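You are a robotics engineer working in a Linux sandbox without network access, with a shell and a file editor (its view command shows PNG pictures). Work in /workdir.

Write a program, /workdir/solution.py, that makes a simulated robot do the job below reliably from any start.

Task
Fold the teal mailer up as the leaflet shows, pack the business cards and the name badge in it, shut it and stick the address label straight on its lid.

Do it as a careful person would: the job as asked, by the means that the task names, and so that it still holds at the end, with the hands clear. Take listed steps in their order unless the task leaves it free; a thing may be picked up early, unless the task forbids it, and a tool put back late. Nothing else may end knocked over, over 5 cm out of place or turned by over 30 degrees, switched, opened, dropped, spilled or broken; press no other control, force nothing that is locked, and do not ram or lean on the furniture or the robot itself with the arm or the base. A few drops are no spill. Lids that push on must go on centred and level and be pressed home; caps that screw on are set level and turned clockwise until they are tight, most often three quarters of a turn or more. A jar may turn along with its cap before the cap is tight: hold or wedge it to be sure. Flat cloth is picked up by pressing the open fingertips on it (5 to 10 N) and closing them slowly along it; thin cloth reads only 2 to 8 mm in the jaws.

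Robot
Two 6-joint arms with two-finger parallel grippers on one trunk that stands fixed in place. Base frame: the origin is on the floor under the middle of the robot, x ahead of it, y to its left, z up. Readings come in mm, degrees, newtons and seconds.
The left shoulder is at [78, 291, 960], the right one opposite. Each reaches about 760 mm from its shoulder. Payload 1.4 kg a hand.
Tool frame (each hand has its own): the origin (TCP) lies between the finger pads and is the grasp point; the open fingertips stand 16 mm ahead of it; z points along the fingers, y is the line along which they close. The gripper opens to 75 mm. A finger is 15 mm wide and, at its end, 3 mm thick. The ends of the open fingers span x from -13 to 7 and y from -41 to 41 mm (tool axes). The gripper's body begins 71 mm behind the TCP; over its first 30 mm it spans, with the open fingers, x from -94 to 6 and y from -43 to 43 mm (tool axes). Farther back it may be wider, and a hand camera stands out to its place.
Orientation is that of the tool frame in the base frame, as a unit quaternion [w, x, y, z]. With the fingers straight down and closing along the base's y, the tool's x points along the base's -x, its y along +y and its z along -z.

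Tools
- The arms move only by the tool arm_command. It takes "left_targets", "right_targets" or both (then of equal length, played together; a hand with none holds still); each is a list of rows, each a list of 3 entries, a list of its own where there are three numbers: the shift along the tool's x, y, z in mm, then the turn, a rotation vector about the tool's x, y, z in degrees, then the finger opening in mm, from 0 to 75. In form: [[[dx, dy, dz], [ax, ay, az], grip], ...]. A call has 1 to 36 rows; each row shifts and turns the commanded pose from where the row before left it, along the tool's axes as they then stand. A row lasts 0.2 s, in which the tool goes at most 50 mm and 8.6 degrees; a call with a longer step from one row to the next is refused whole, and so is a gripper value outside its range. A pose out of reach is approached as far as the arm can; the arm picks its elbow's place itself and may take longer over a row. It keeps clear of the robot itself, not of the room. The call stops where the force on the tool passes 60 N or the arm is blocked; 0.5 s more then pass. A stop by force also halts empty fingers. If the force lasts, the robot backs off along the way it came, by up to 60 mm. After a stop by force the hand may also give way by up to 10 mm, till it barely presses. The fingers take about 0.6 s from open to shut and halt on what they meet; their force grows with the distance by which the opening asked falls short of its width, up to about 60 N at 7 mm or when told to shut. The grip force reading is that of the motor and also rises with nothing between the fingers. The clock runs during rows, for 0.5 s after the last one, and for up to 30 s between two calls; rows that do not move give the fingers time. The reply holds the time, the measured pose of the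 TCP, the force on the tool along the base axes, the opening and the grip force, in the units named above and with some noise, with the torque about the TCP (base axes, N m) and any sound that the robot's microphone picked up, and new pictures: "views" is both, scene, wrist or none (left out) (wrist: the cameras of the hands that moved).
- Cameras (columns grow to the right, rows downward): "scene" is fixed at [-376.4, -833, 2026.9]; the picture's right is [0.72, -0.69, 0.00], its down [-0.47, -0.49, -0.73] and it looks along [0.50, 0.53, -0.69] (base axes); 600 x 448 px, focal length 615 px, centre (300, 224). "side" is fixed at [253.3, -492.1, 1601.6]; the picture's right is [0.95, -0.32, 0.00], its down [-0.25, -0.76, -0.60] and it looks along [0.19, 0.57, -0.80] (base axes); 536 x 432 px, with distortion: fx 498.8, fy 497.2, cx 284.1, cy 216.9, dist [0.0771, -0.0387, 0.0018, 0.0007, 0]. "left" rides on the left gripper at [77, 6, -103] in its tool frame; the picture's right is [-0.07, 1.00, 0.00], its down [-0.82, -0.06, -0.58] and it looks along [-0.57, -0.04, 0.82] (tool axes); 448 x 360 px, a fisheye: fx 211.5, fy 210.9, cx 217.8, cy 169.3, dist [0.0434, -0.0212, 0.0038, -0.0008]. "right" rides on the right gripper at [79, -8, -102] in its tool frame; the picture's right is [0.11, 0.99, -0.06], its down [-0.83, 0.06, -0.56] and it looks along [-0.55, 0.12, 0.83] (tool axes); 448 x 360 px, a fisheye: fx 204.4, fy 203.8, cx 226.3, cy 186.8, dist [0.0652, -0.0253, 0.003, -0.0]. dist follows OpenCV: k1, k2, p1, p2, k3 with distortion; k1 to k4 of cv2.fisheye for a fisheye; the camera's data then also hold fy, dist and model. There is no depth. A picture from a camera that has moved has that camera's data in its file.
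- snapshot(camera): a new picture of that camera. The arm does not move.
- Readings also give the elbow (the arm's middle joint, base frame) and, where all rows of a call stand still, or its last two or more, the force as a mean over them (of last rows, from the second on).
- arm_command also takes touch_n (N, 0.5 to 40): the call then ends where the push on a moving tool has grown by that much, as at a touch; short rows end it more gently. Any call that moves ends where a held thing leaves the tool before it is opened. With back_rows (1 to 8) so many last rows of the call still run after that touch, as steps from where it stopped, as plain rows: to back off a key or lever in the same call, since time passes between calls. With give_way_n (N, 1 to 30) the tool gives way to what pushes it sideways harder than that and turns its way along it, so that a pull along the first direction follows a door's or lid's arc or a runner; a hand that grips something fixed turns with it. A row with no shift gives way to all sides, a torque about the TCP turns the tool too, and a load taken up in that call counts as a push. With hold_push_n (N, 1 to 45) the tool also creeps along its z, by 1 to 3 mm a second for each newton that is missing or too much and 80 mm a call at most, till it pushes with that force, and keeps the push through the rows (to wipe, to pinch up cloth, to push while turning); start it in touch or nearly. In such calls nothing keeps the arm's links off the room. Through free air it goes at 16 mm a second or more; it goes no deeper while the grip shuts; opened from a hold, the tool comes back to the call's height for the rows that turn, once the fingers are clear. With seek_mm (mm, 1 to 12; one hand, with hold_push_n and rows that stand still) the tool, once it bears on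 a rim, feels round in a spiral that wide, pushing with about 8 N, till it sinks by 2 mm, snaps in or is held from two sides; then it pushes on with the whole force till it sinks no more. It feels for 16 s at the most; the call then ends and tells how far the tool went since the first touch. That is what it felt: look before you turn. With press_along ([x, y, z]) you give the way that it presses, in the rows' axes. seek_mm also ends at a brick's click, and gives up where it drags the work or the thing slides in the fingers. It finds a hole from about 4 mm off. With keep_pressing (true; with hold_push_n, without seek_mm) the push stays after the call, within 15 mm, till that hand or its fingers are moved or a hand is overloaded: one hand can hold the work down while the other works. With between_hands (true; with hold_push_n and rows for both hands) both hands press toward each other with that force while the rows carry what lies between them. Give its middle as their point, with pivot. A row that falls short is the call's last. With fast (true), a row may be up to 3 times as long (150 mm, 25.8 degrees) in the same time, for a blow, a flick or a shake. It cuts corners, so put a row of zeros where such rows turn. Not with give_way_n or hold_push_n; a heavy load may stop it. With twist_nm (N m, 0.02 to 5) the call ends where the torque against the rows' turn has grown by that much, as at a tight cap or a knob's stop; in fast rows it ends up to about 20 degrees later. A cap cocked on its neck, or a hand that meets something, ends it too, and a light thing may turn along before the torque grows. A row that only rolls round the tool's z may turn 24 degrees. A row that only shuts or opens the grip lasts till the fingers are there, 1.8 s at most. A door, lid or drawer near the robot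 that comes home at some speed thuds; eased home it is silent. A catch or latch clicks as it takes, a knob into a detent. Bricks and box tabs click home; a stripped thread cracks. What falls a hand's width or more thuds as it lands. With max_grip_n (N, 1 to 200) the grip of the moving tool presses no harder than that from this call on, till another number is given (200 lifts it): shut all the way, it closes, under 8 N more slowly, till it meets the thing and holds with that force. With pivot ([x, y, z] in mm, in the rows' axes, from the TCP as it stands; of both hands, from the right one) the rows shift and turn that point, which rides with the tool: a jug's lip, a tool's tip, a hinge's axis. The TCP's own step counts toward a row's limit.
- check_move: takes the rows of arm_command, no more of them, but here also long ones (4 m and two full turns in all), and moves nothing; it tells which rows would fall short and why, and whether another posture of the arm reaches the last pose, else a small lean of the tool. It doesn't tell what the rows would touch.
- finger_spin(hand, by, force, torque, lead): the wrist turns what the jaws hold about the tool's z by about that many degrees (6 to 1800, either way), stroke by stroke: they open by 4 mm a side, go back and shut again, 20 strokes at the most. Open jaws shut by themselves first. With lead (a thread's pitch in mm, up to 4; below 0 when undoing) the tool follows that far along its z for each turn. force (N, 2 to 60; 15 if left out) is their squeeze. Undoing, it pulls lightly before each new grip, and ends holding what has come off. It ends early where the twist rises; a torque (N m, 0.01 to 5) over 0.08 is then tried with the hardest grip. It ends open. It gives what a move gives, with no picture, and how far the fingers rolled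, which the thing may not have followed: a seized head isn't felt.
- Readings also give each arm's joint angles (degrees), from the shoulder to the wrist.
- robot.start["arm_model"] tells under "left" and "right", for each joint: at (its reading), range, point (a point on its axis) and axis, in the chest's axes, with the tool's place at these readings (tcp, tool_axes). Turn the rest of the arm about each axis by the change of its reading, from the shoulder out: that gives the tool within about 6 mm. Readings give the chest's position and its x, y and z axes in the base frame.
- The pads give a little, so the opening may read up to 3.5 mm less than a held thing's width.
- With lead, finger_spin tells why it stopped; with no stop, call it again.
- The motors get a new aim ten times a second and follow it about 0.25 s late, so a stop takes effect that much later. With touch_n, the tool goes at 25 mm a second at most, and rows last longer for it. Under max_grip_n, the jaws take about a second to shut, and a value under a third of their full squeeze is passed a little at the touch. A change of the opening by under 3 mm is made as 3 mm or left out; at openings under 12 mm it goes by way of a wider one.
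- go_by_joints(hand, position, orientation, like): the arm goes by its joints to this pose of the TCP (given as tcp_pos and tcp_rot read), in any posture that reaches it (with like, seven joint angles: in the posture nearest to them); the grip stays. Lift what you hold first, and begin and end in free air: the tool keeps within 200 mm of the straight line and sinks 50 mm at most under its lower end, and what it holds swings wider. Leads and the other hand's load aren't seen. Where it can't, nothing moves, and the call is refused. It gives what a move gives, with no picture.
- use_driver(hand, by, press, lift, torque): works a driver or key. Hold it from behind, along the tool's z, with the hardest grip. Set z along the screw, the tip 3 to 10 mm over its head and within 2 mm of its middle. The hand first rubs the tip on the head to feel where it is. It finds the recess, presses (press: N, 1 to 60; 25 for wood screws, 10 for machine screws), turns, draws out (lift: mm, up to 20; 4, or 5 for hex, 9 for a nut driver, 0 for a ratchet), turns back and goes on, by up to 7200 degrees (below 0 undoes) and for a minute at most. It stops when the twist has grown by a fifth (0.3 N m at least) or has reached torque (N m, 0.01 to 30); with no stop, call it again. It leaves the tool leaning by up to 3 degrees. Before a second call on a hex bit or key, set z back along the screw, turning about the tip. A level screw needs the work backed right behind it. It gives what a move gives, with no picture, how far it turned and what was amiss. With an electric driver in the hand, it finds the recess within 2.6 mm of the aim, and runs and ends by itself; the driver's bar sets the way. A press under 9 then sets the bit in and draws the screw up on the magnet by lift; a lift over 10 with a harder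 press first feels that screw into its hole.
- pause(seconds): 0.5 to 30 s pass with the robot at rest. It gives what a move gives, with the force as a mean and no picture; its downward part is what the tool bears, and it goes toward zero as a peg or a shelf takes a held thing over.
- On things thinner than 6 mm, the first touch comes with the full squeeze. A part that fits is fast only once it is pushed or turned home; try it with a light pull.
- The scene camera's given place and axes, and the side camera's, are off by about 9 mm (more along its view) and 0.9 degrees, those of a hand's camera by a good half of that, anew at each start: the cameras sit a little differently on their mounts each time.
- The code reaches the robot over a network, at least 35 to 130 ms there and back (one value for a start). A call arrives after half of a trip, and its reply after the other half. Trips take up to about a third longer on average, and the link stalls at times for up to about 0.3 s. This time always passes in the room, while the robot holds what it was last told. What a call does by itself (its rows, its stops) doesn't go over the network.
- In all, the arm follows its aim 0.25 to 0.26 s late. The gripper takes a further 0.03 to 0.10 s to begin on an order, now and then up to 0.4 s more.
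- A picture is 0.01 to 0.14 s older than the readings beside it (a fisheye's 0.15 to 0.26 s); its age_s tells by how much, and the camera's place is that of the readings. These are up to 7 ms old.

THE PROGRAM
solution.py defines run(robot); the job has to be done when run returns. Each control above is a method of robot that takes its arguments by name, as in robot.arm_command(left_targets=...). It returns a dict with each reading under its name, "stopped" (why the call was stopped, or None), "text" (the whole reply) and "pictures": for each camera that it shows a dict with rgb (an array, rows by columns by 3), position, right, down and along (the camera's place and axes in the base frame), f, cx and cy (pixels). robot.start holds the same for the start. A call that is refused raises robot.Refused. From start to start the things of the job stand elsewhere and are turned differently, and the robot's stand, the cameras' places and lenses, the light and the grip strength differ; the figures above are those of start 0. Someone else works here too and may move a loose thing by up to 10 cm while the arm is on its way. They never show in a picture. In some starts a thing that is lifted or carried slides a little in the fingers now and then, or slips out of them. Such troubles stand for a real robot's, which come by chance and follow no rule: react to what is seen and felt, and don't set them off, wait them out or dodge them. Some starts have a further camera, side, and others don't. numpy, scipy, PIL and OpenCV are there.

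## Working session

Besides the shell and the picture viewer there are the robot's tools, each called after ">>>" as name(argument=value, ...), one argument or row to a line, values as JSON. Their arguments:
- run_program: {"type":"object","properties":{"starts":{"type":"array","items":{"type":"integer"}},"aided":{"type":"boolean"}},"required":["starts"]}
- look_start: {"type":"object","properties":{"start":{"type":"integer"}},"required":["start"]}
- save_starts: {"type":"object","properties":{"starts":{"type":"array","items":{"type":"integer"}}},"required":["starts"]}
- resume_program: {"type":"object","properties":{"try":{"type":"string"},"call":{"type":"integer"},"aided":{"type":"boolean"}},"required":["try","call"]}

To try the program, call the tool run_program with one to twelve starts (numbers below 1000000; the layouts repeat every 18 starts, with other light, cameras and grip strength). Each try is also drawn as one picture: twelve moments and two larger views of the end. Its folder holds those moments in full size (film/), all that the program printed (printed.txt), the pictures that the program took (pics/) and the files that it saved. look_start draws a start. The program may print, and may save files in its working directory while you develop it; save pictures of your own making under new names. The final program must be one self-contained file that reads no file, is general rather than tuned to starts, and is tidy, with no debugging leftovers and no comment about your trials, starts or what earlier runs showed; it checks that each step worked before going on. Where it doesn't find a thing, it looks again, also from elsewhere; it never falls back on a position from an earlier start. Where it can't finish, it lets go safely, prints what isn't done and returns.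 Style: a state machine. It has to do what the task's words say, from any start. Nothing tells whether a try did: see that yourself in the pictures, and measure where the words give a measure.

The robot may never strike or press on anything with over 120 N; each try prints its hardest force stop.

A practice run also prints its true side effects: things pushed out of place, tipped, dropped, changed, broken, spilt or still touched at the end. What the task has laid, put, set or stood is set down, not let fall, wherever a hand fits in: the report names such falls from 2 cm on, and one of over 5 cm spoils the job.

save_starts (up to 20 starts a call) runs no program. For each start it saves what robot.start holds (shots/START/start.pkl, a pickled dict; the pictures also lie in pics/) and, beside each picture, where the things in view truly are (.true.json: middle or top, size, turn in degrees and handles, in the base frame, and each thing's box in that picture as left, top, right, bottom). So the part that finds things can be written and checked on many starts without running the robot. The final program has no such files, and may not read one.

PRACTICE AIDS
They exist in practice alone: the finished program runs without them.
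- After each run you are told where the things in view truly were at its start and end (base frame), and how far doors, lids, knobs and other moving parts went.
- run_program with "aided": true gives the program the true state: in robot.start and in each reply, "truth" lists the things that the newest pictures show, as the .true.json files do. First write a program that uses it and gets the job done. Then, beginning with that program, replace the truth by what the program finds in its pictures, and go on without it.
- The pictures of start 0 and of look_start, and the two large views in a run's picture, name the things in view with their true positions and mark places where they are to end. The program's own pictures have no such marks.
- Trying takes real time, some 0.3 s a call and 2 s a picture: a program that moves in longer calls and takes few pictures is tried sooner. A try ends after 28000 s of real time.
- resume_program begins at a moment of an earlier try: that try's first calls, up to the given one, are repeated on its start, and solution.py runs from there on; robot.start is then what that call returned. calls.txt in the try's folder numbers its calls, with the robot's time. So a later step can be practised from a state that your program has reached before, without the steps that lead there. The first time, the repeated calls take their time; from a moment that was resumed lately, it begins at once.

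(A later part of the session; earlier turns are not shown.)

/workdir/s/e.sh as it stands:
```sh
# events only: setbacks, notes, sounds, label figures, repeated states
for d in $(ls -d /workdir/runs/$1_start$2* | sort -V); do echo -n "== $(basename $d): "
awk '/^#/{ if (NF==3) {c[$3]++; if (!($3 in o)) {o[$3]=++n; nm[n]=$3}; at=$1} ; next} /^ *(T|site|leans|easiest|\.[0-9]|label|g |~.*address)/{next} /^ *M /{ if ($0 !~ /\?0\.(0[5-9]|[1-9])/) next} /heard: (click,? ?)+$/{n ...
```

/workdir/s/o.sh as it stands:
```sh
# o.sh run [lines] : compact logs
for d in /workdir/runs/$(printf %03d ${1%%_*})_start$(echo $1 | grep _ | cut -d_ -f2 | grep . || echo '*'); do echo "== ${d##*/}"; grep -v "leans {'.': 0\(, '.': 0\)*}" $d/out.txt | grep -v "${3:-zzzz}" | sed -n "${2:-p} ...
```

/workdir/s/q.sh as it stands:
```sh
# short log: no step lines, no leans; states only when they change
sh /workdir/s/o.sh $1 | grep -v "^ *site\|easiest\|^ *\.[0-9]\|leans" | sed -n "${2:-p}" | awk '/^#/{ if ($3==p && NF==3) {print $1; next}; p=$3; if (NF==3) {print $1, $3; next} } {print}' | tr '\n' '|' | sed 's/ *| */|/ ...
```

>>> run_program(
  starts=[216,218,220,222,224,225,226,227,229,232],
)

```text
start 216: the program ran to its end; ended at 1576 s after 665 calls; force stops 0; side effects: none; picture: runs/136_start216/film.png
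truly, at the start (base frame, mm): teal mailer middle [529.0, 61.0, 751.0], turned 86.0 degrees; business cards middle [401.0, -236.0, 759.0], turned -143.0 degrees; teal mailer inside top [525.0, 62.0, 752.0], turned 86.0 degrees; name badge middle [709.0, -113.0, 758.0], turned -91.0 degrees; address label middle [389.0, 375.0, 825.0], turned -94.0 degrees; teal mailer left lid wing middle [354.0, -42.0, 751.0], turned to 0.0 degrees (shut 90.0, open 0.0); teal mailer tuck flap middle [283.0, 76.0, 751.0], turned to -0.0 degrees (shut 90.0, open 0.0); teal mailer right lid wing middle [368.0, 186.0, 751.0], turned to 0.0 degrees (shut 90.0, open 0.0); teal mailer lid middle [363.0, 72.0, 751.0], turned to -0.0 degrees (shut 90.0, open 0.0); teal mailer left back ear middle [439.0, -56.0, 751.0], turned to 0.0 degrees (shut 90.0, open 0.0); teal mailer right back ear middle [454.0, 189.0, 751.0], turned to 0.0 degrees (shut 90.0, open 0.0); teal mailer back wall middle [445.0, 67.0, 751.0], turned to -0.0 degrees (shut 90.0, open 0.0); teal mailer left inner wall middle [517.0, -130.0, 751.0], turned to 0.0 degrees (shut 90.0, open 0.0); teal mailer left wall top middle [519.0, -100.0, 751.0], turned to 0.0 degrees (shut 90.0, open 0.0); teal mailer left outer wall middle [521.0, -68.0, 751.0], turned to -0.0 degrees (shut 90.0, open 0.0); label feeder middle [433.0, 372.0, 787.0], turned -94.0 degrees
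truly, at the end (base frame, mm): teal mailer middle [415.0, -50.0, 751.0], turned -97.0 degrees; business cards middle [421.0, -87.0, 761.0], turned 174.0 degrees; teal mailer inside top [419.0, -50.0, 752.0], turned -97.0 degrees; name badge middle [437.0, -14.0, 760.0], turned 174.0 degrees; address label middle [410.0, -65.0, 808.0], turned -95.0 degrees; label feeder middle [433.0, 372.0, 787.0], turned -94.0 degrees; name slat middle [422.0, -433.0, 767.0], turned -90.0 degrees; name slat middle [459.0, -432.0, 767.0], turned -90.0 degrees; name slat middle [497.0, -432.0, 767.0], turned -90.0 degrees; teal mailer right wall top middle [404.0, -148.0, 809.0], turned to 95.7 degrees (shut 90.0, open 0.0); teal mailer right front ear middle [373.0, -144.0, 778.0], turned to 89.5 degrees (shut 90.0, open 0.0); slat holder middle [516.0, -432.0, 757.0], turned -90.0 degrees; teal mailer right outer wall middle [404.0, -150.0, 780.0], turned to 89.6 degrees (shut 90.0, open 0.0); name slat middle [535.0, -432.0, 767.0], turned -90.0 degrees; teal mailer right inner wall middle [404.0, -145.0, 780.0], turned to 83.6 degrees (shut 90.0, open 0.0); teal mailer right lid wing middle [405.0, -137.0, 786.0], turned to 103.0 degrees (shut 90.0, open 0.0)
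truly, parts that move: teal mailer left lid wing turns from 90 (shut) to 0 (open) degrees: 0 at the start, -6.3 to 172 on the way, 101.6 at the end; teal mailer tuck flap turns from 90 (shut) to 0 (open) degrees: -0 at the start, -0.8 to 113.9 on the way, 88 at the end; teal mailer right lid wing turns from 90 (shut) to 0 (open) degrees: 0 at the start, 0 to 172 on the way, 103 at the end; teal mailer lid turns from 90 (shut) to 0 (open) degrees: -0 at the start, -7.5 to 91.5 on the way, 91.5 at the end; teal mailer left back ear turns from 90 (shut) to 0 (open) degrees: 0 at the start, -29.6 to 140.2 on the way, 89.5 at the end; teal mailer right back ear turns from 90 (shut) to 0 (open) degrees: 0 at the start, -29.7 to 159.4 on the way, 89.5 at the end; teal mailer back wall turns from 90 (shut) to 0 (open) degrees: -0 at the start, -0 to 153.1 on the way, 90.7 at the end; teal mailer left inner wall turns from 90 (shut) to 0 (open) degrees: 0 at the start, -0.3 to 105.8 on the way, 83.6 at the end

start 218: the program ran to its end; ended at 1881 s after 834 calls; force stops 0; side effects: none; picture: runs/136_start218/film.png
truly, at the start (base frame, mm): teal mailer middle [524.0, 172.0, 745.0], turned 109.0 degrees; business cards middle [495.0, -233.0, 752.0], turned -18.0 degrees; teal mailer inside top [521.0, 170.0, 746.0], turned 109.0 degrees; name badge middle [444.0, -78.0, 752.0], turned 55.0 degrees; address label middle [407.0, 435.0, 819.0], turned -75.0 degrees; teal mailer right lid wing middle [328.0, 223.0, 745.0], turned to 0.0 degrees (shut 90.0, open 0.0); teal mailer right back ear middle [406.0, 260.0, 745.0], turned to 0.0 degrees (shut 90.0, open 0.0); name slat middle [430.0, -392.0, 761.0], turned -83.0 degrees; teal mailer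 right outer wall middle [481.0, 294.0, 745.0], turned to -0.0 degrees (shut 90.0, open 0.0); teal mailer right wall top middle [471.0, 324.0, 745.0], turned to 0.0 degrees (shut 90.0, open 0.0); teal mailer lid middle [367.0, 116.0, 745.0], turned to -0.0 degrees (shut 90.0, open 0.0); teal mailer back wall middle [445.0, 144.0, 745.0], turned to -0.0 degrees (shut 90.0, open 0.0); teal mailer right inner wall middle [461.0, 353.0, 745.0], turned to 0.0 degrees (shut 90.0, open 0.0); name slat middle [468.0, -387.0, 761.0], turned -83.0 degrees; teal mailer tuck flap middle [292.0, 90.0, 745.0], turned to -0.0 degrees (shut 90.0, open 0.0); label feeder middle [450.0, 446.0, 781.0], turned -75.0 degrees
truly, at the end (base frame, mm): teal mailer middle [445.0, -20.0, 745.0], turned -87.0 degrees; business cards middle [451.0, -57.0, 754.0], turned 2.0 degrees; teal mailer inside top [449.0, -20.0, 746.0], turned -87.0 degrees; name badge middle [459.0, 17.0, 754.0], turned 1.0 degrees; address label middle [445.0, -35.0, 802.0], turned -85.0 degrees; name slat middle [430.0, -392.0, 761.0], turned -83.0 degrees; label feeder middle [450.0, 446.0, 781.0], turned -74.0 degrees; name slat middle [468.0, -387.0, 761.0], turned -83.0 degrees; name slat middle [505.0, -383.0, 761.0], turned -83.0 degrees; slat holder middle [524.0, -380.0, 751.0], turned -83.0 degrees; name slat middle [543.0, -378.0, 761.0], turned -83.0 degrees; teal mailer right wall top middle [451.0, -119.0, 803.0], turned to 87.6 degrees (shut 90.0, open 0.0); teal mailer right front ear middle [420.0, -121.0, 772.0], turned to 89.5 degrees (shut 90.0, open 0.0); name slat middle [581.0, -374.0, 761.0], turned -83.0 degrees; teal mailer right outer wall middle [451.0, -121.0, 774.0], turned to 89.5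 degrees (shut 90.0, open 0.0); teal mailer right inner wall middle [451.0, -116.0, 774.0], turned to 91.7 degrees (shut 90.0, open 0.0)
truly, parts that move: teal mailer right lid wing turns from 90 (shut) to 0 (open) degrees: 0 at the start, -0.9 to 172 on the way, 102.9 at the end; teal mailer right back ear turns from 90 (shut) to 0 (open) degrees: 0 at the start, -26.8 to 154.1 on the way, 89.5 at the end; teal mailer right outer wall turns from 90 (shut) to 0 (open) degrees: -0 at the start, -0 to 90.5 on the way, 89.5 at the end; teal mailer right wall top turns from 90 (shut) to 0 (open) degrees: 0 at the start, 0 to 90 on the way, 87.6 at the end; teal mailer lid turns from 90 (shut) to 0 (open) degrees: -0 at the start, -13.2 to 91.5 on the way, 91.5 at the end; teal mailer back wall turns from 90 (shut) to 0 (open) degrees: -0 at the start, -0 to 151.2 on the way, 90.7 at the end; teal mailer right inner wall turns from 90 (shut) to 0 (open) degrees: 0 at the start, 0 to 109.3 on the way, 91.7 at the end; teal mailer tuck flap turns from 90 (shut) to 0 (open) degrees: -0 at the start, -0.2 to 113.9 on the way, 88 at the end

start 220: the program ran to its end; ended at 1604 s after 650 calls; force stops 0; side effects: none; picture: runs/136_start220/film.png
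truly, at the start (base frame, mm): teal mailer middle [520.0, 123.0, 744.0], turned 138.0 degrees; business cards middle [620.0, -277.0, 753.0], turned 52.0 degrees; teal mailer inside top [518.0, 120.0, 745.0], turned 138.0 degrees; name badge middle [436.0, -241.0, 751.0], turned -79.0 degrees; address label middle [640.0, 306.0, 818.0], turned -50.0 degrees; name slat middle [517.0, -468.0, 760.0], turned -83.0 degrees; name slat middle [555.0, -463.0, 760.0], turned -83.0 degrees; teal mailer right inner wall middle [377.0, 251.0, 744.0], turned to 0.0 degrees (shut 90.0, open 0.0); name slat middle [593.0, -458.0, 760.0], turned -83.0 degrees; teal mailer right wall top middle [400.0, 230.0, 744.0], turned to 0.0 degrees (shut 90.0, open 0.0); slat holder middle [612.0, -456.0, 750.0], turned -83.0 degrees; name slat middle [631.0, -453.0, 760.0], turned -83.0 degrees; teal mailer right front ear middle [483.0, 266.0, 744.0], turned to -0.0 degrees (shut 90.0, open 0.0); teal mailer right outer wall middle [423.0, 210.0, 744.0], turned to 0.0 degrees (shut 90.0, open 0.0); name slat middle [668.0, -449.0, 760.0], turned -83.0 degrees; teal mailer right back ear middle [374.0, 143.0, 744.0], turned to 0.0 degrees (shut 90.0, open 0.0)
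truly, at the end (base frame, mm): teal mailer middle [492.0, 73.0, 744.0], turned -91.0 degrees; business cards middle [492.0, 39.0, 755.0], turned -2.0 degrees; name badge middle [496.0, 109.0, 753.0], turned 5.0 degrees; address label middle [490.0, 56.0, 801.0], turned -91.0 degrees; name slat middle [517.0, -468.0, 760.0], turned -83.0 degrees; teal mailer left wall top middle [493.0, 172.0, 802.0], turned to 96.4 degrees (shut 90.0, open 0.0); teal mailer left front ear middle [462.0, 172.0, 772.0], turned to 89.5 degrees (shut 90.0, open 0.0); name slat middle [555.0, -463.0, 760.0], turned -83.0 degrees; teal mailer left outer wall middle [493.0, 174.0, 773.0], turned to 89.6 degrees (shut 90.0, open 0.0); teal mailer left inner wall middle [493.0, 169.0, 773.0], turned to 83.3 degrees (shut 90.0, open 0.0); teal mailer left lid wing middle [492.0, 161.0, 779.0], turned to 102.8 degrees (shut 90.0, open 0.0); teal mailer left back ear middle [523.0, 171.0, 771.0], turned to 89.5 degrees (shut 90.0, open 0.0); name slat middle [593.0, -458.0, 760.0], turned -83.0 degrees; teal mailer front wall middle [436.0, 74.0, 773.0], turned to 89.5 degrees (shut 90.0, open 0.0); slat holder middle [612.0, -456.0, 750.0], turned -83.0 degrees; teal mailer tuck flap middle [438.0, 74.0, 772.0], turned to 88.1 degrees (shut 90.0, open 0.0)
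truly, parts that move: teal mailer right inner wall turns from 90 (shut) to 0 (open) degrees: 0 at the start, 0 to 106.1 on the way, 84.8 at the end; teal mailer right wall top turns from 90 (shut) to 0 (open) degrees: 0 at the start, 0 to 103 on the way, 95 at the end; teal mailer right front ear turns from 90 (shut) to 0 (open) degrees: -0 at the start, -18.1 to 149.9 on the way, 89.5 at the end; teal mailer right outer wall turns from 90 (shut) to 0 (open) degrees: 0 at the start, 0 to 90.5 on the way, 89.6 at the end; teal mailer right back ear turns from 90 (shut) to 0 (open) degrees: 0 at the start, -10.8 to 158.7 on the way, 89.5 at the end; teal mailer right lid wing turns from 90 (shut) to 0 (open) degrees: 0 at the start, -7.1 to 172 on the way, 103 at the end; teal mailer tuck flap turns from 90 (shut) to 0 (open) degrees: -0 at the start, -0.1 to 113.9 on the way, 88.1 at the end; teal mailer front wall turns from 90 (shut) to 0 (open) degrees: 0 at the start, 0 to 145.6 on the way, 89.5 at the end

start 222: the program ran to its end; ended at 1410 s after 575 calls; force stops 0; side effects: none; picture: runs/136_start222/film.png
truly, at the start (base frame, mm): teal mailer middle [439.0, -60.0, 758.0], turned -130.0 degrees; business cards middle [591.0, -393.0, 766.0], turned -166.0 degrees; teal mailer inside top [442.0, -62.0, 759.0], turned -130.0 degrees; name badge middle [403.0, -350.0, 765.0], turned 94.0 degrees; address label middle [585.0, 241.0, 832.0], turned -94.0 degrees; name slat middle [298.0, -567.0, 773.0], turned -103.0 degrees; name slat middle [333.0, -575.0, 773.0], turned -103.0 degrees; teal mailer front wall middle [375.0, -5.0, 758.0], turned to 0.0 degrees (shut 90.0, open 0.0); teal mailer right front ear middle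 [297.0, -100.0, 758.0], turned to -0.0 degrees (shut 90.0, open 0.0); name slat middle [368.0, -584.0, 773.0], turned -103.0 degrees; slat holder middle [386.0, -588.0, 763.0], turned -103.0 degrees; name slat middle [403.0, -592.0, 773.0], turned -103.0 degrees; teal mailer left front ear middle [455.0, 87.0, 758.0], turned to -0.0 degrees (shut 90.0, open 0.0); teal mailer right outer wall middle [355.0, -159.0, 758.0], turned to 0.0 degrees (shut 90.0, open 0.0); teal mailer right wall top middle [335.0, -183.0, 758.0], turned to 0.0 degrees (shut 90.0, open 0.0); name slat middle [438.0, -600.0, 773.0], turned -103.0 degrees
truly, at the end (base frame, mm): teal mailer middle [480.0, -100.0, 758.0], turned -96.0 degrees; business cards middle [482.0, -137.0, 768.0], turned 174.0 degrees; teal mailer inside top [484.0, -101.0, 759.0], turned -96.0 degrees; address label middle [472.0, -117.0, 815.0], turned -97.0 degrees; name slat middle [298.0, -567.0, 773.0], turned -103.0 degrees; name slat middle [333.0, -575.0, 773.0], turned -103.0 degrees; teal mailer right wall top middle [469.0, -198.0, 816.0], turned to 95.6 degrees (shut 90.0, open 0.0); name slat middle [368.0, -584.0, 773.0], turned -103.0 degrees; teal mailer right front ear middle [439.0, -195.0, 785.0], turned to 89.5 degrees (shut 90.0, open 0.0); teal mailer right outer wall middle [469.0, -201.0, 787.0], turned to 89.6 degrees (shut 90.0, open 0.0); name slat middle [403.0, -592.0, 773.0], turned -103.0 degrees; slat holder middle [386.0, -588.0, 763.0], turned -103.0 degrees; teal mailer right inner wall middle [470.0, -196.0, 787.0], turned to 83.7 degrees (shut 90.0, open 0.0); teal mailer right lid wing middle [470.0, -187.0, 793.0], turned to 102.6 degrees (shut 90.0, open 0.0); teal mailer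 right back ear middle [500.0, -202.0, 785.0], turned to 89.5 degrees (shut 90.0, open 0.0); name slat middle [438.0, -600.0, 773.0], turned -103.0 degrees
truly, parts that move: teal mailer front wall turns from 90 (shut) to 0 (open) degrees: 0 at the start, 0 to 146.2 on the way, 89.6 at the end; teal mailer right front ear turns from 90 (shut) to 0 (open) degrees: -0 at the start, -19.7 to 149.4 on the way, 89.5 at the end; teal mailer left front ear turns from 90 (shut) to 0 (open) degrees: -0 at the start, -19.7 to 154 on the way, 89.5 at the end; teal mailer right outer wall turns from 90 (shut) to 0 (open) degrees: 0 at the start, 0 to 90.5 on the way, 89.6 at the end; teal mailer right wall top turns from 90 (shut) to 0 (open) degrees: 0 at the start, 0 to 102.8 on the way, 95.6 at the end; teal mailer right inner wall turns from 90 (shut) to 0 (open) degrees: 0 at the start, 0 to 104.1 on the way, 83.7 at the end; teal mailer left outer wall turns from 90 (shut) to 0 (open) degrees: 0 at the start, 0 to 90.5 on the way, 89.6 at the end; teal mailer back wall turns from 90 (shut) to 0 (open) degrees: -0 at the start, -0 to 149.3 on the way, 90.8 at the end

start 224: the program ran to its end; ended at 1615 s after 707 calls; force stops 0; side effects: none; picture: runs/136_start224/film.png
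truly, at the start (base frame, mm): teal mailer middle [408.0, 144.0, 758.0], turned -35.0 degrees; business cards middle [542.0, -75.0, 765.0], turned 25.0 degrees; teal mailer inside top [410.0, 147.0, 759.0], turned -35.0 degrees; name badge middle [529.0, -215.0, 765.0], turned -134.0 degrees; address label middle [547.0, 438.0, 832.0], turned -70.0 degrees; teal mailer left front ear middle [260.0, 147.0, 758.0], turned to -0.0 degrees (shut 90.0, open 0.0); teal mailer left outer wall middle [302.0, 219.0, 758.0], turned to 0.0 degrees (shut 90.0, open 0.0); teal mailer left wall top middle [276.0, 237.0, 758.0], turned to 0.0 degrees (shut 90.0, open 0.0); teal mailer left inner wall middle [251.0, 255.0, 758.0], turned to 0.0 degrees (shut 90.0, open 0.0); teal mailer left back ear middle [355.0, 282.0, 758.0], turned to 0.0 degrees (shut 90.0, open 0.0); teal mailer front wall middle [360.0, 76.0, 758.0], turned to 0.0 degrees (shut 90.0, open 0.0); name slat middle [489.0, -407.0, 774.0], turned -78.0 degrees; teal mailer back wall middle [456.0, 213.0, 758.0], turned to -0.0 degrees (shut 90.0, open 0.0); name slat middle [527.0, -399.0, 774.0], turned -78.0 degrees; teal mailer left lid wing middle [412.0, 348.0, 758.0], turned to 0.0 degrees (shut 90.0, open 0.0); name slat middle [565.0, -390.0, 774.0], turned -78.0 degrees
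truly, at the end (base frame, mm): teal mailer middle [475.0, -50.0, 758.0], turned -95.0 degrees; business cards middle [482.0, -82.0, 767.0], turned -5.0 degrees; name badge middle [491.0, -9.0, 767.0], turned 176.0 degrees; address label middle [472.0, -67.0, 815.0], turned -96.0 degrees; name slat middle [489.0, -407.0, 774.0], turned -78.0 degrees; name slat middle [527.0, -399.0, 774.0], turned -78.0 degrees; teal mailer right wall top middle [466.0, -148.0, 815.0], turned to 95.6 degrees (shut 90.0, open 0.0); teal mailer right front ear middle [435.0, -145.0, 785.0], turned to 89.5 degrees (shut 90.0, open 0.0); name slat middle [565.0, -390.0, 774.0], turned -78.0 degrees; teal mailer right outer wall middle [466.0, -150.0, 787.0], turned to 89.6 degrees (shut 90.0, open 0.0); teal mailer right inner wall middle [467.0, -145.0, 787.0], turned to 83.7 degrees (shut 90.0, open 0.0); teal mailer right lid wing middle [467.0, -137.0, 792.0], turned to 103.0 degrees (shut 90.0, open 0.0); label feeder middle [588.0, 453.0, 794.0], turned -70.0 degrees; teal mailer right back ear middle [497.0, -150.0, 785.0], turned to 89.5 degrees (shut 90.0, open 0.0); slat holder middle [583.0, -386.0, 764.0], turned -78.0 degrees; name slat middle [602.0, -382.0, 774.0], turned -78.0 degrees
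truly, parts that move: teal mailer left front ear turns from 90 (shut) to 0 (open) degrees: -0 at the start, -14.8 to 152.1 on the way, 89.5 at the end; teal mailer left outer wall turns from 90 (shut) to 0 (open) degrees: 0 at the start, 0 to 90.5 on the way, 89.6 at the end; teal mailer left wall top turns from 90 (shut) to 0 (open) degrees: 0 at the start, -0.2 to 103 on the way, 96.3 at the end; teal mailer left inner wall turns from 90 (shut) to 0 (open) degrees: 0 at the start, 0 to 108.6 on the way, 83.6 at the end; teal mailer left back ear turns from 90 (shut) to 0 (open) degrees: 0 at the start, -23.1 to 152.7 on the way, 89.5 at the end; teal mailer front wall turns from 90 (shut) to 0 (open) degrees: 0 at the start, 0 to 145.1 on the way, 89.5 at the end; teal mailer back wall turns from 90 (shut) to 0 (open) degrees: -0 at the start, -0 to 150.3 on the way, 90.8 at the end; teal mailer left lid wing turns from 90 (shut) to 0 (open) degrees: 0 at the start, -0.8 to 172 on the way, 103 at the end

start 225: the program ran to its end; ended at 1538 s after 630 calls; force stops 0; side effects: none; picture: runs/136_start225/film.png
truly, at the start (base frame, mm): teal mailer middle [445.0, 104.0, 743.0], turned -92.0 degrees; business cards middle [576.0, -151.0, 751.0], turned 20.0 degrees; teal mailer inside top [449.0, 104.0, 744.0], turned -92.0 degrees; name badge middle [704.0, -105.0, 750.0], turned -92.0 degrees; address label middle [589.0, 427.0, 818.0], turned -109.0 degrees; teal mailer left front ear middle [367.0, 230.0, 743.0], turned to -0.0 degrees (shut 90.0, open 0.0); teal mailer front wall middle [361.0, 108.0, 743.0], turned to 0.0 degrees (shut 90.0, open 0.0); teal mailer left outer wall middle [450.0, 234.0, 743.0], turned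 to 0.0 degrees (shut 90.0, open 0.0); teal mailer left wall top middle [451.0, 266.0, 743.0], turned to 0.0 degrees (shut 90.0, open 0.0); teal mailer left inner wall middle [452.0, 296.0, 743.0], turned to 0.0 degrees (shut 90.0, open 0.0); teal mailer left back ear middle [532.0, 224.0, 743.0], turned to 0.0 degrees (shut 90.0, open 0.0); teal mailer back wall middle [529.0, 101.0, 743.0], turned to -0.0 degrees (shut 90.0, open 0.0); teal mailer right front ear middle [358.0, -15.0, 743.0], turned to -0.0 degrees (shut 90.0, open 0.0); teal mailer right outer wall middle [440.0, -25.0, 743.0], turned to 0.0 degrees (shut 90.0, open 0.0); teal mailer left lid wing middle [617.0, 212.0, 743.0], turned to 0.0 degrees (shut 90.0, open 0.0); teal mailer right wall top middle [439.0, -57.0, 743.0], turned to 0.0 degrees (shut 90.0, open 0.0)
truly, at the end (base frame, mm): teal mailer middle [459.0, 119.0, 743.0], turned -91.0 degrees; business cards middle [469.0, 82.0, 753.0], turned -1.0 degrees; teal mailer inside top [463.0, 119.0, 744.0], turned -91.0 degrees; name badge middle [473.0, 155.0, 752.0], turned 180.0 degrees; address label middle [590.0, 430.0, 817.0], turned -107.0 degrees; teal mailer left wall top middle [461.0, 218.0, 801.0], turned to 96.4 degrees (shut 90.0, open 0.0); teal mailer left front ear middle [430.0, 218.0, 771.0], turned to 89.5 degrees (shut 90.0, open 0.0); teal mailer left outer wall middle [461.0, 220.0, 772.0], turned to 89.6 degrees (shut 90.0, open 0.0); teal mailer left lid wing middle [460.0, 207.0, 778.0], turned to 102.9 degrees (shut 90.0, open 0.0); teal mailer left inner wall middle [461.0, 215.0, 772.0], turned to 83.3 degrees (shut 90.0, open 0.0); teal mailer left back ear middle [491.0, 217.0, 770.0], turned to 89.5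 degrees (shut 90.0, open 0.0); name slat middle [558.0, -371.0, 758.0], turned -78.0 degrees; teal mailer front wall middle [404.0, 120.0, 772.0], turned to 89.6 degrees (shut 90.0, open 0.0); teal mailer tuck flap middle [406.0, 120.0, 771.0], turned to 88.2 degrees (shut 90.0, open 0.0); teal mailer lid middle [459.0, 119.0, 799.0], turned to 91.3 degrees (shut 90.0, open 0.0); name slat middle [593.0, -363.0, 758.0], turned -78.0 degrees
truly, parts that move: teal mailer left front ear turns from 90 (shut) to 0 (open) degrees: -0 at the start, -21.5 to 149.3 on the way, 89.5 at the end; teal mailer front wall turns from 90 (shut) to 0 (open) degrees: 0 at the start, 0 to 146.8 on the way, 89.6 at the end; teal mailer left outer wall turns from 90 (shut) to 0 (open) degrees: 0 at the start, 0 to 90.5 on the way, 89.6 at the end; teal mailer left wall top turns from 90 (shut) to 0 (open) degrees: 0 at the start, -0.2 to 103.3 on the way, 96.4 at the end; teal mailer left inner wall turns from 90 (shut) to 0 (open) degrees: 0 at the start, 0 to 103.7 on the way, 83.3 at the end; teal mailer left back ear turns from 90 (shut) to 0 (open) degrees: 0 at the start, -25.3 to 151.6 on the way, 89.5 at the end; teal mailer back wall turns from 90 (shut) to 0 (open) degrees: -0 at the start, -0 to 150.7 on the way, 90.9 at the end; teal mailer right front ear turns from 90 (shut) to 0 (open) degrees: -0 at the start, -21.5 to 167.7 on the way, 89.5 at the end

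start 226: the program ran to its end; ended at 1441 s after 614 calls; force stops 0; side effects: none; picture: runs/136_start226/film.png
truly, at the start (base frame, mm): teal mailer middle [409.0, 124.0, 760.0], turned -37.0 degrees; business cards middle [565.0, -170.0, 769.0], turned 87.0 degrees; teal mailer inside top [411.0, 127.0, 761.0], turned -37.0 degrees; name badge middle [459.0, -226.0, 767.0], turned -128.0 degrees; address label middle [327.0, 411.0, 835.0], turned -78.0 degrees; teal mailer left front ear middle [262.0, 130.0, 760.0], turned to -0.0 degrees (shut 90.0, open 0.0); teal mailer left outer wall middle [305.0, 201.0, 760.0], turned to 0.0 degrees (shut 90.0, open 0.0); teal mailer left wall top middle [279.0, 220.0, 760.0], turned to 0.0 degrees (shut 90.0, open 0.0); name slat middle [398.0, -453.0, 776.0], turned -86.0 degrees; teal mailer left inner wall middle [255.0, 238.0, 760.0], turned to 0.0 degrees (shut 90.0, open 0.0); teal mailer front wall middle [359.0, 56.0, 760.0], turned to 0.0 degrees (shut 90.0, open 0.0); name slat middle [435.0, -450.0, 776.0], turned -86.0 degrees; teal mailer left back ear middle [360.0, 263.0, 760.0], turned to 0.0 degrees (shut 90.0, open 0.0); name slat middle [471.0, -448.0, 776.0], turned -86.0 degrees; teal mailer back wall middle [459.0, 191.0, 760.0], turned to -0.0 degrees (shut 90.0, open 0.0); slat holder middle [489.0, -447.0, 766.0], turned -86.0 degrees
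truly, at the end (base frame, mm): teal mailer middle [421.0, -50.0, 760.0], turned -87.0 degrees; business cards middle [428.0, -85.0, 771.0], turned 4.0 degrees; teal mailer inside top [425.0, -50.0, 761.0], turned -87.0 degrees; name badge middle [435.0, -13.0, 769.0], turned -175.0 degrees; address label middle [424.0, -66.0, 818.0], turned -86.0 degrees; label feeder middle [370.0, 421.0, 797.0], turned -78.0 degrees; name slat middle [398.0, -453.0, 776.0], turned -86.0 degrees; name slat middle [435.0, -450.0, 776.0], turned -86.0 degrees; name slat middle [471.0, -448.0, 776.0], turned -86.0 degrees; slat holder middle [489.0, -447.0, 766.0], turned -86.0 degrees; name slat middle [508.0, -446.0, 776.0], turned -86.0 degrees; teal mailer right wall top middle [426.0, -149.0, 819.0], turned to 87.7 degrees (shut 90.0, open 0.0); teal mailer right front ear middle [395.0, -150.0, 788.0], turned to 89.5 degrees (shut 90.0, open 0.0); name slat middle [544.0, -443.0, 776.0], turned -86.0 degrees; teal mailer right outer wall middle [426.0, -151.0, 790.0], turned to 89.6 degrees (shut 90.0, open 0.0); teal mailer right inner wall middle [426.0, -146.0, 790.0], turned to 92.1 degrees (shut 90.0, open 0.0)
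truly, parts that move: teal mailer left front ear turns from 90 (shut) to 0 (open) degrees: -0 at the start, -17.3 to 151.5 on the way, 89.5 at the end; teal mailer left outer wall turns from 90 (shut) to 0 (open) degrees: 0 at the start, 0 to 90.5 on the way, 89.6 at the end; teal mailer left wall top turns from 90 (shut) to 0 (open) degrees: 0 at the start, 0 to 102.8 on the way, 89.5 at the end; teal mailer left inner wall turns from 90 (shut) to 0 (open) degrees: 0 at the start, 0 to 105.6 on the way, 90.5 at the end; teal mailer front wall turns from 90 (shut) to 0 (open) degrees: 0 at the start, 0 to 145.4 on the way, 89.4 at the end; teal mailer left back ear turns from 90 (shut) to 0 (open) degrees: 0 at the start, -27.6 to 160.8 on the way, 89.5 at the end; teal mailer back wall turns from 90 (shut) to 0 (open) degrees: -0 at the start, -0 to 152.2 on the way, 91 at the end; teal mailer left lid wing turns from 90 (shut) to 0 (open) degrees: 0 at the start, -5.9 to 172 on the way, 103 at the end

start 227: the program ran to its end; ended at 1459 s after 582 calls; force stops 0; side effects: none; picture: runs/136_start227/film.png
truly, at the start (base frame, mm): teal mailer middle [403.0, 37.0, 756.0], turned -106.0 degrees; business cards middle [391.0, -313.0, 764.0], turned -107.0 degrees; teal mailer inside top [407.0, 36.0, 757.0], turned -106.0 degrees; name badge middle [592.0, -224.0, 763.0], turned -152.0 degrees; address label middle [528.0, 324.0, 831.0], turned -118.0 degrees; teal mailer front wall middle [322.0, 59.0, 756.0], turned to 0.0 degrees (shut 90.0, open 0.0); teal mailer right inner wall middle [351.0, -148.0, 756.0], turned to 0.0 degrees (shut 90.0, open 0.0); teal mailer left front ear middle [357.0, 177.0, 756.0], turned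 to -0.0 degrees (shut 90.0, open 0.0); teal mailer right wall top middle [359.0, -119.0, 756.0], turned to 0.0 degrees (shut 90.0, open 0.0); teal mailer right front ear middle [290.0, -59.0, 756.0], turned to -0.0 degrees (shut 90.0, open 0.0); teal mailer right outer wall middle [368.0, -89.0, 756.0], turned to 0.0 degrees (shut 90.0, open 0.0); teal mailer left outer wall middle [438.0, 162.0, 756.0], turned to 0.0 degrees (shut 90.0, open 0.0); teal mailer left wall top middle [446.0, 192.0, 756.0], turned to 0.0 degrees (shut 90.0, open 0.0); teal mailer right back ear middle [449.0, -104.0, 756.0], turned to 0.0 degrees (shut 90.0, open 0.0); teal mailer left inner wall middle [455.0, 222.0, 756.0], turned to 0.0 degrees (shut 90.0, open 0.0); teal mailer back wall middle [484.0, 14.0, 756.0], turned to -0.0 degrees (shut 90.0, open 0.0)
truly, at the end (base frame, mm): teal mailer middle [468.0, -50.0, 756.0], turned -95.0 degrees; business cards middle [472.0, -84.0, 766.0], turned 176.0 degrees; name badge middle [481.0, -14.0, 765.0], turned 179.0 degrees; address label middle [463.0, -68.0, 814.0], turned -94.0 degrees; name slat middle [388.0, -493.0, 773.0], turned -91.0 degrees; name slat middle [427.0, -493.0, 773.0], turned -91.0 degrees; name slat middle [467.0, -494.0, 773.0], turned -91.0 degrees; slat holder middle [486.0, -494.0, 763.0], turned -91.0 degrees; name slat middle [506.0, -495.0, 773.0], turned -91.0 degrees; teal mailer right wall top middle [460.0, -148.0, 814.0], turned to 95.7 degrees (shut 90.0, open 0.0); teal mailer right front ear middle [429.0, -145.0, 784.0], turned to 89.5 degrees (shut 90.0, open 0.0); label feeder middle [566.0, 303.0, 793.0], turned -118.0 degrees; name slat middle [545.0, -495.0, 773.0], turned -91.0 degrees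; teal mailer right outer wall middle [460.0, -150.0, 786.0], turned to 89.6 degrees (shut 90.0, open 0.0); teal mailer right inner wall middle [460.0, -145.0, 786.0], turned to 83.6 degrees (shut 90.0, open 0.0); teal mailer right lid wing middle [460.0, -137.0, 791.0], turned to 102.2 degrees (shut 90.0, open 0.0)
truly, parts that move: teal mailer front wall turns from 90 (shut) to 0 (open) degrees: 0 at the start, 0 to 145.5 on the way, 89.4 at the end; teal mailer right inner wall turns from 90 (shut) to 0 (open) degrees: 0 at the start, 0 to 108.5 on the way, 83.6 at the end; teal mailer left front ear turns from 90 (shut) to 0 (open) degrees: -0 at the start, -17.7 to 147.9 on the way, 89.5 at the end; teal mailer right wall top turns from 90 (shut) to 0 (open) degrees: 0 at the start, 0 to 102.6 on the way, 95.7 at the end; teal mailer right front ear turns from 90 (shut) to 0 (open) degrees: -0 at the start, -6.5 to 148.6 on the way, 89.5 at the end; teal mailer right outer wall turns from 90 (shut) to 0 (open) degrees: 0 at the start, 0 to 90.5 on the way, 89.6 at the end; teal mailer left outer wall turns from 90 (shut) to 0 (open) degrees: 0 at the start, 0 to 90.5 on the way, 89.6 at the end; teal mailer left wall top turns from 90 (shut) to 0 (open) degrees: 0 at the start, -0.2 to 102.6 on the way, 96.5 at the end

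start 229: the program ran to its end; ended at 1509 s after 662 calls; force stops 0; side effects: none; picture: runs/136_start229/film.png
truly, at the start (base frame, mm): teal mailer middle [425.0, 39.0, 751.0], turned 134.0 degrees; business cards middle [621.0, -413.0, 759.0], turned 14.0 degrees; teal mailer inside top [422.0, 36.0, 752.0], turned 134.0 degrees; name badge middle [422.0, -337.0, 758.0], turned -51.0 degrees; address label middle [456.0, 261.0, 825.0], turned -99.0 degrees; teal mailer tuck flap middle [246.0, -131.0, 751.0], turned to -0.0 degrees (shut 90.0, open 0.0); teal mailer lid middle [304.0, -76.0, 751.0], turned to -0.0 degrees (shut 90.0, open 0.0); teal mailer left lid wing middle [382.0, -160.0, 751.0], turned to 0.0 degrees (shut 90.0, open 0.0); teal mailer right back ear middle [281.0, 71.0, 751.0], turned to 0.0 degrees (shut 90.0, open 0.0); teal mailer right lid wing middle [224.0, 6.0, 751.0], turned to 0.0 degrees (shut 90.0, open 0.0); teal mailer back wall middle [364.0, -19.0, 751.0], turned to -0.0 degrees (shut 90.0, open 0.0); teal mailer right outer wall middle [335.0, 133.0, 751.0], turned to 0.0 degrees (shut 90.0, open 0.0); teal mailer left back ear middle [450.0, -106.0, 751.0], turned to 0.0 degrees (shut 90.0, open 0.0); teal mailer right wall top middle [314.0, 156.0, 751.0], turned to 0.0 degrees (shut 90.0, open 0.0); teal mailer right inner wall middle [292.0, 178.0, 751.0], turned to 0.0 degrees (shut 90.0, open 0.0); teal mailer right front ear middle [400.0, 185.0, 751.0], turned to -0.0 degrees (shut 90.0, open 0.0)
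truly, at the end (base frame, mm): teal mailer middle [469.0, -62.0, 751.0], turned -83.0 degrees; business cards middle [482.0, -95.0, 761.0], turned 8.0 degrees; teal mailer inside top [473.0, -61.0, 752.0], turned -83.0 degrees; name badge middle [479.0, -22.0, 760.0], turned 7.0 degrees; address label middle [474.0, -79.0, 808.0], turned -82.0 degrees; name slat middle [386.0, -547.0, 766.0], turned -88.0 degrees; name slat middle [420.0, -529.0, 766.0], turned -88.0 degrees; label feeder middle [500.0, 254.0, 788.0], turned -99.0 degrees; name slat middle [456.0, -544.0, 766.0], turned -88.0 degrees; teal mailer right wall top middle [482.0, -160.0, 809.0], turned to 87.9 degrees (shut 90.0, open 0.0); slat holder middle [474.0, -543.0, 757.0], turned -88.0 degrees; teal mailer right front ear middle [451.0, -164.0, 779.0], turned to 89.5 degrees (shut 90.0, open 0.0); name slat middle [491.0, -543.0, 766.0], turned -88.0 degrees; teal mailer right outer wall middle [482.0, -162.0, 780.0], turned to 89.6 degrees (shut 90.0, open 0.0); teal mailer right inner wall middle [481.0, -157.0, 781.0], turned to 91.9 degrees (shut 90.0, open 0.0); teal mailer right lid wing middle [480.0, -149.0, 786.0], turned to 102.5 degrees (shut 90.0, open 0.0)
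truly, parts that move: teal mailer tuck flap turns from 90 (shut) to 0 (open) degrees: -0 at the start, -1.9 to 114 on the way, 88.5 at the end; teal mailer lid turns from 90 (shut) to 0 (open) degrees: -0 at the start, -3.5 to 91.2 on the way, 91.1 at the end; teal mailer left lid wing turns from 90 (shut) to 0 (open) degrees: 0 at the start, 0 to 172 on the way, 102.9 at the end; teal mailer right back ear turns from 90 (shut) to 0 (open) degrees: 0 at the start, -27.6 to 152.9 on the way, 89.5 at the end; teal mailer right lid wing turns from 90 (shut) to 0 (open) degrees: 0 at the start, -1.2 to 172 on the way, 102.5 at the end; teal mailer back wall turns from 90 (shut) to 0 (open) degrees: -0 at the start, -0.1 to 152.3 on the way, 91.1 at the end; teal mailer right outer wall turns from 90 (shut) to 0 (open) degrees: 0 at the start, 0 to 90.6 on the way, 89.6 at the end; teal mailer left back ear turns from 90 (shut) to 0 (open) degrees: 0 at the start, -27.6 to 158.3 on the way, 89.5 at the end

start 232: the program ran to its end; ended at 1448 s after 609 calls; force stops 0; side effects: none; picture: runs/136_start232/film.png
truly, at the start (base frame, mm): teal mailer middle [382.0, -102.0, 749.0], turned -94.0 degrees; business cards middle [408.0, -388.0, 757.0], turned -72.0 degrees; teal mailer inside top [386.0, -102.0, 750.0], turned -94.0 degrees; name badge middle [514.0, -302.0, 756.0], turned -98.0 degrees; address label middle [452.0, 235.0, 823.0], turned -63.0 degrees; teal mailer left front ear middle [309.0, 27.0, 749.0], turned to -0.0 degrees (shut 90.0, open 0.0); teal mailer left outer wall middle [392.0, 28.0, 749.0], turned to 0.0 degrees (shut 90.0, open 0.0); teal mailer left wall top middle [394.0, 59.0, 749.0], turned to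 0.0 degrees (shut 90.0, open 0.0); teal mailer left inner wall middle [397.0, 90.0, 749.0], turned to 0.0 degrees (shut 90.0, open 0.0); teal mailer front wall middle [299.0, -95.0, 749.0], turned to 0.0 degrees (shut 90.0, open 0.0); teal mailer right front ear middle [291.0, -218.0, 749.0], turned to -0.0 degrees (shut 90.0, open 0.0); teal mailer right wall top middle [370.0, -262.0, 749.0], turned to 0.0 degrees (shut 90.0, open 0.0); teal mailer right outer wall middle [373.0, -231.0, 749.0], turned to 0.0 degrees (shut 90.0, open 0.0); teal mailer right inner wall middle [368.0, -293.0, 749.0], turned to 0.0 degrees (shut 90.0, open 0.0); teal mailer left back ear middle [474.0, 14.0, 749.0], turned to 0.0 degrees (shut 90.0, open 0.0); teal mailer right back ear middle [456.0, -230.0, 749.0], turned to 0.0 degrees (shut 90.0, open 0.0)
truly, at the end (base frame, mm): teal mailer middle [470.0, -63.0, 749.0], turned -97.0 degrees; business cards middle [471.0, -99.0, 759.0], turned -7.0 degrees; teal mailer inside top [474.0, -63.0, 750.0], turned -97.0 degrees; name badge middle [490.0, -23.0, 757.0], turned -6.0 degrees; address label middle [464.0, -82.0, 807.0], turned -96.0 degrees; name slat middle [307.0, -588.0, 766.0], turned -95.0 degrees; label feeder middle [492.0, 255.0, 785.0], turned -63.0 degrees; name slat middle [347.0, -591.0, 766.0], turned -95.0 degrees; name slat middle [387.0, -595.0, 766.0], turned -95.0 degrees; teal mailer right wall top middle [458.0, -161.0, 807.0], turned to 85.8 degrees (shut 90.0, open 0.0); name slat middle [427.0, -598.0, 766.0], turned -95.0 degrees; slat holder middle [407.0, -597.0, 755.0], turned -95.0 degrees; teal mailer right outer wall middle [458.0, -163.0, 778.0], turned to 89.5 degrees (shut 90.0, open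 0.0); teal mailer right inner wall middle [459.0, -158.0, 779.0], turned to 93.5 degrees (shut 90.0, open 0.0); teal mailer right lid wing middle [459.0, -150.0, 784.0], turned to 102.9 degrees (shut 90.0, open 0.0); name slat middle [467.0, -602.0, 766.0], turned -95.0 degrees
truly, parts that move: teal mailer left front ear turns from 90 (shut) to 0 (open) degrees: -0 at the start, -22.6 to 148.8 on the way, 89.5 at the end; teal mailer left outer wall turns from 90 (shut) to 0 (open) degrees: 0 at the start, -1.9 to 90.5 on the way, 89.6 at the end; teal mailer left wall top turns from 90 (shut) to 0 (open) degrees: 0 at the start, -0.5 to 102.6 on the way, 88 at the end; teal mailer left inner wall turns from 90 (shut) to 0 (open) degrees: 0 at the start, -0.3 to 106.8 on the way, 91.9 at the end; teal mailer front wall turns from 90 (shut) to 0 (open) degrees: 0 at the start, 0 to 147.2 on the way, 89.4 at the end; teal mailer right front ear turns from 90 (shut) to 0 (open) degrees: -0 at the start, -22.6 to 149.5 on the way, 89.5 at the end; teal mailer right wall top turns from 90 (shut) to 0 (open) degrees: 0 at the start, -0.1 to 87.3 on the way, 85.8 at the end; teal mailer right outer wall turns from 90 (shut) to 0 (open) degrees: 0 at the start, 0 to 90.5 on the way, 89.5 at the end
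```

```bash
cd /workdir/s && sh e.sh 135 '' 1100; tail -qn1 ../runs/135_*/out.txt
```

```text
ls: cannot access '/workdir/runs/135_start*': No such file or directory
tail: cannot open '../runs/135_*/out.txt' for reading: No such file or directory
```

```bash
cd /workdir; sh e.sh 136 '' 1100; echo ------; sh q.sh 136_225 '/take_label/,$p' 5000
```

```text
------sh: e.sh: No such file or directory
sh: q.sh: No such file or directory
```

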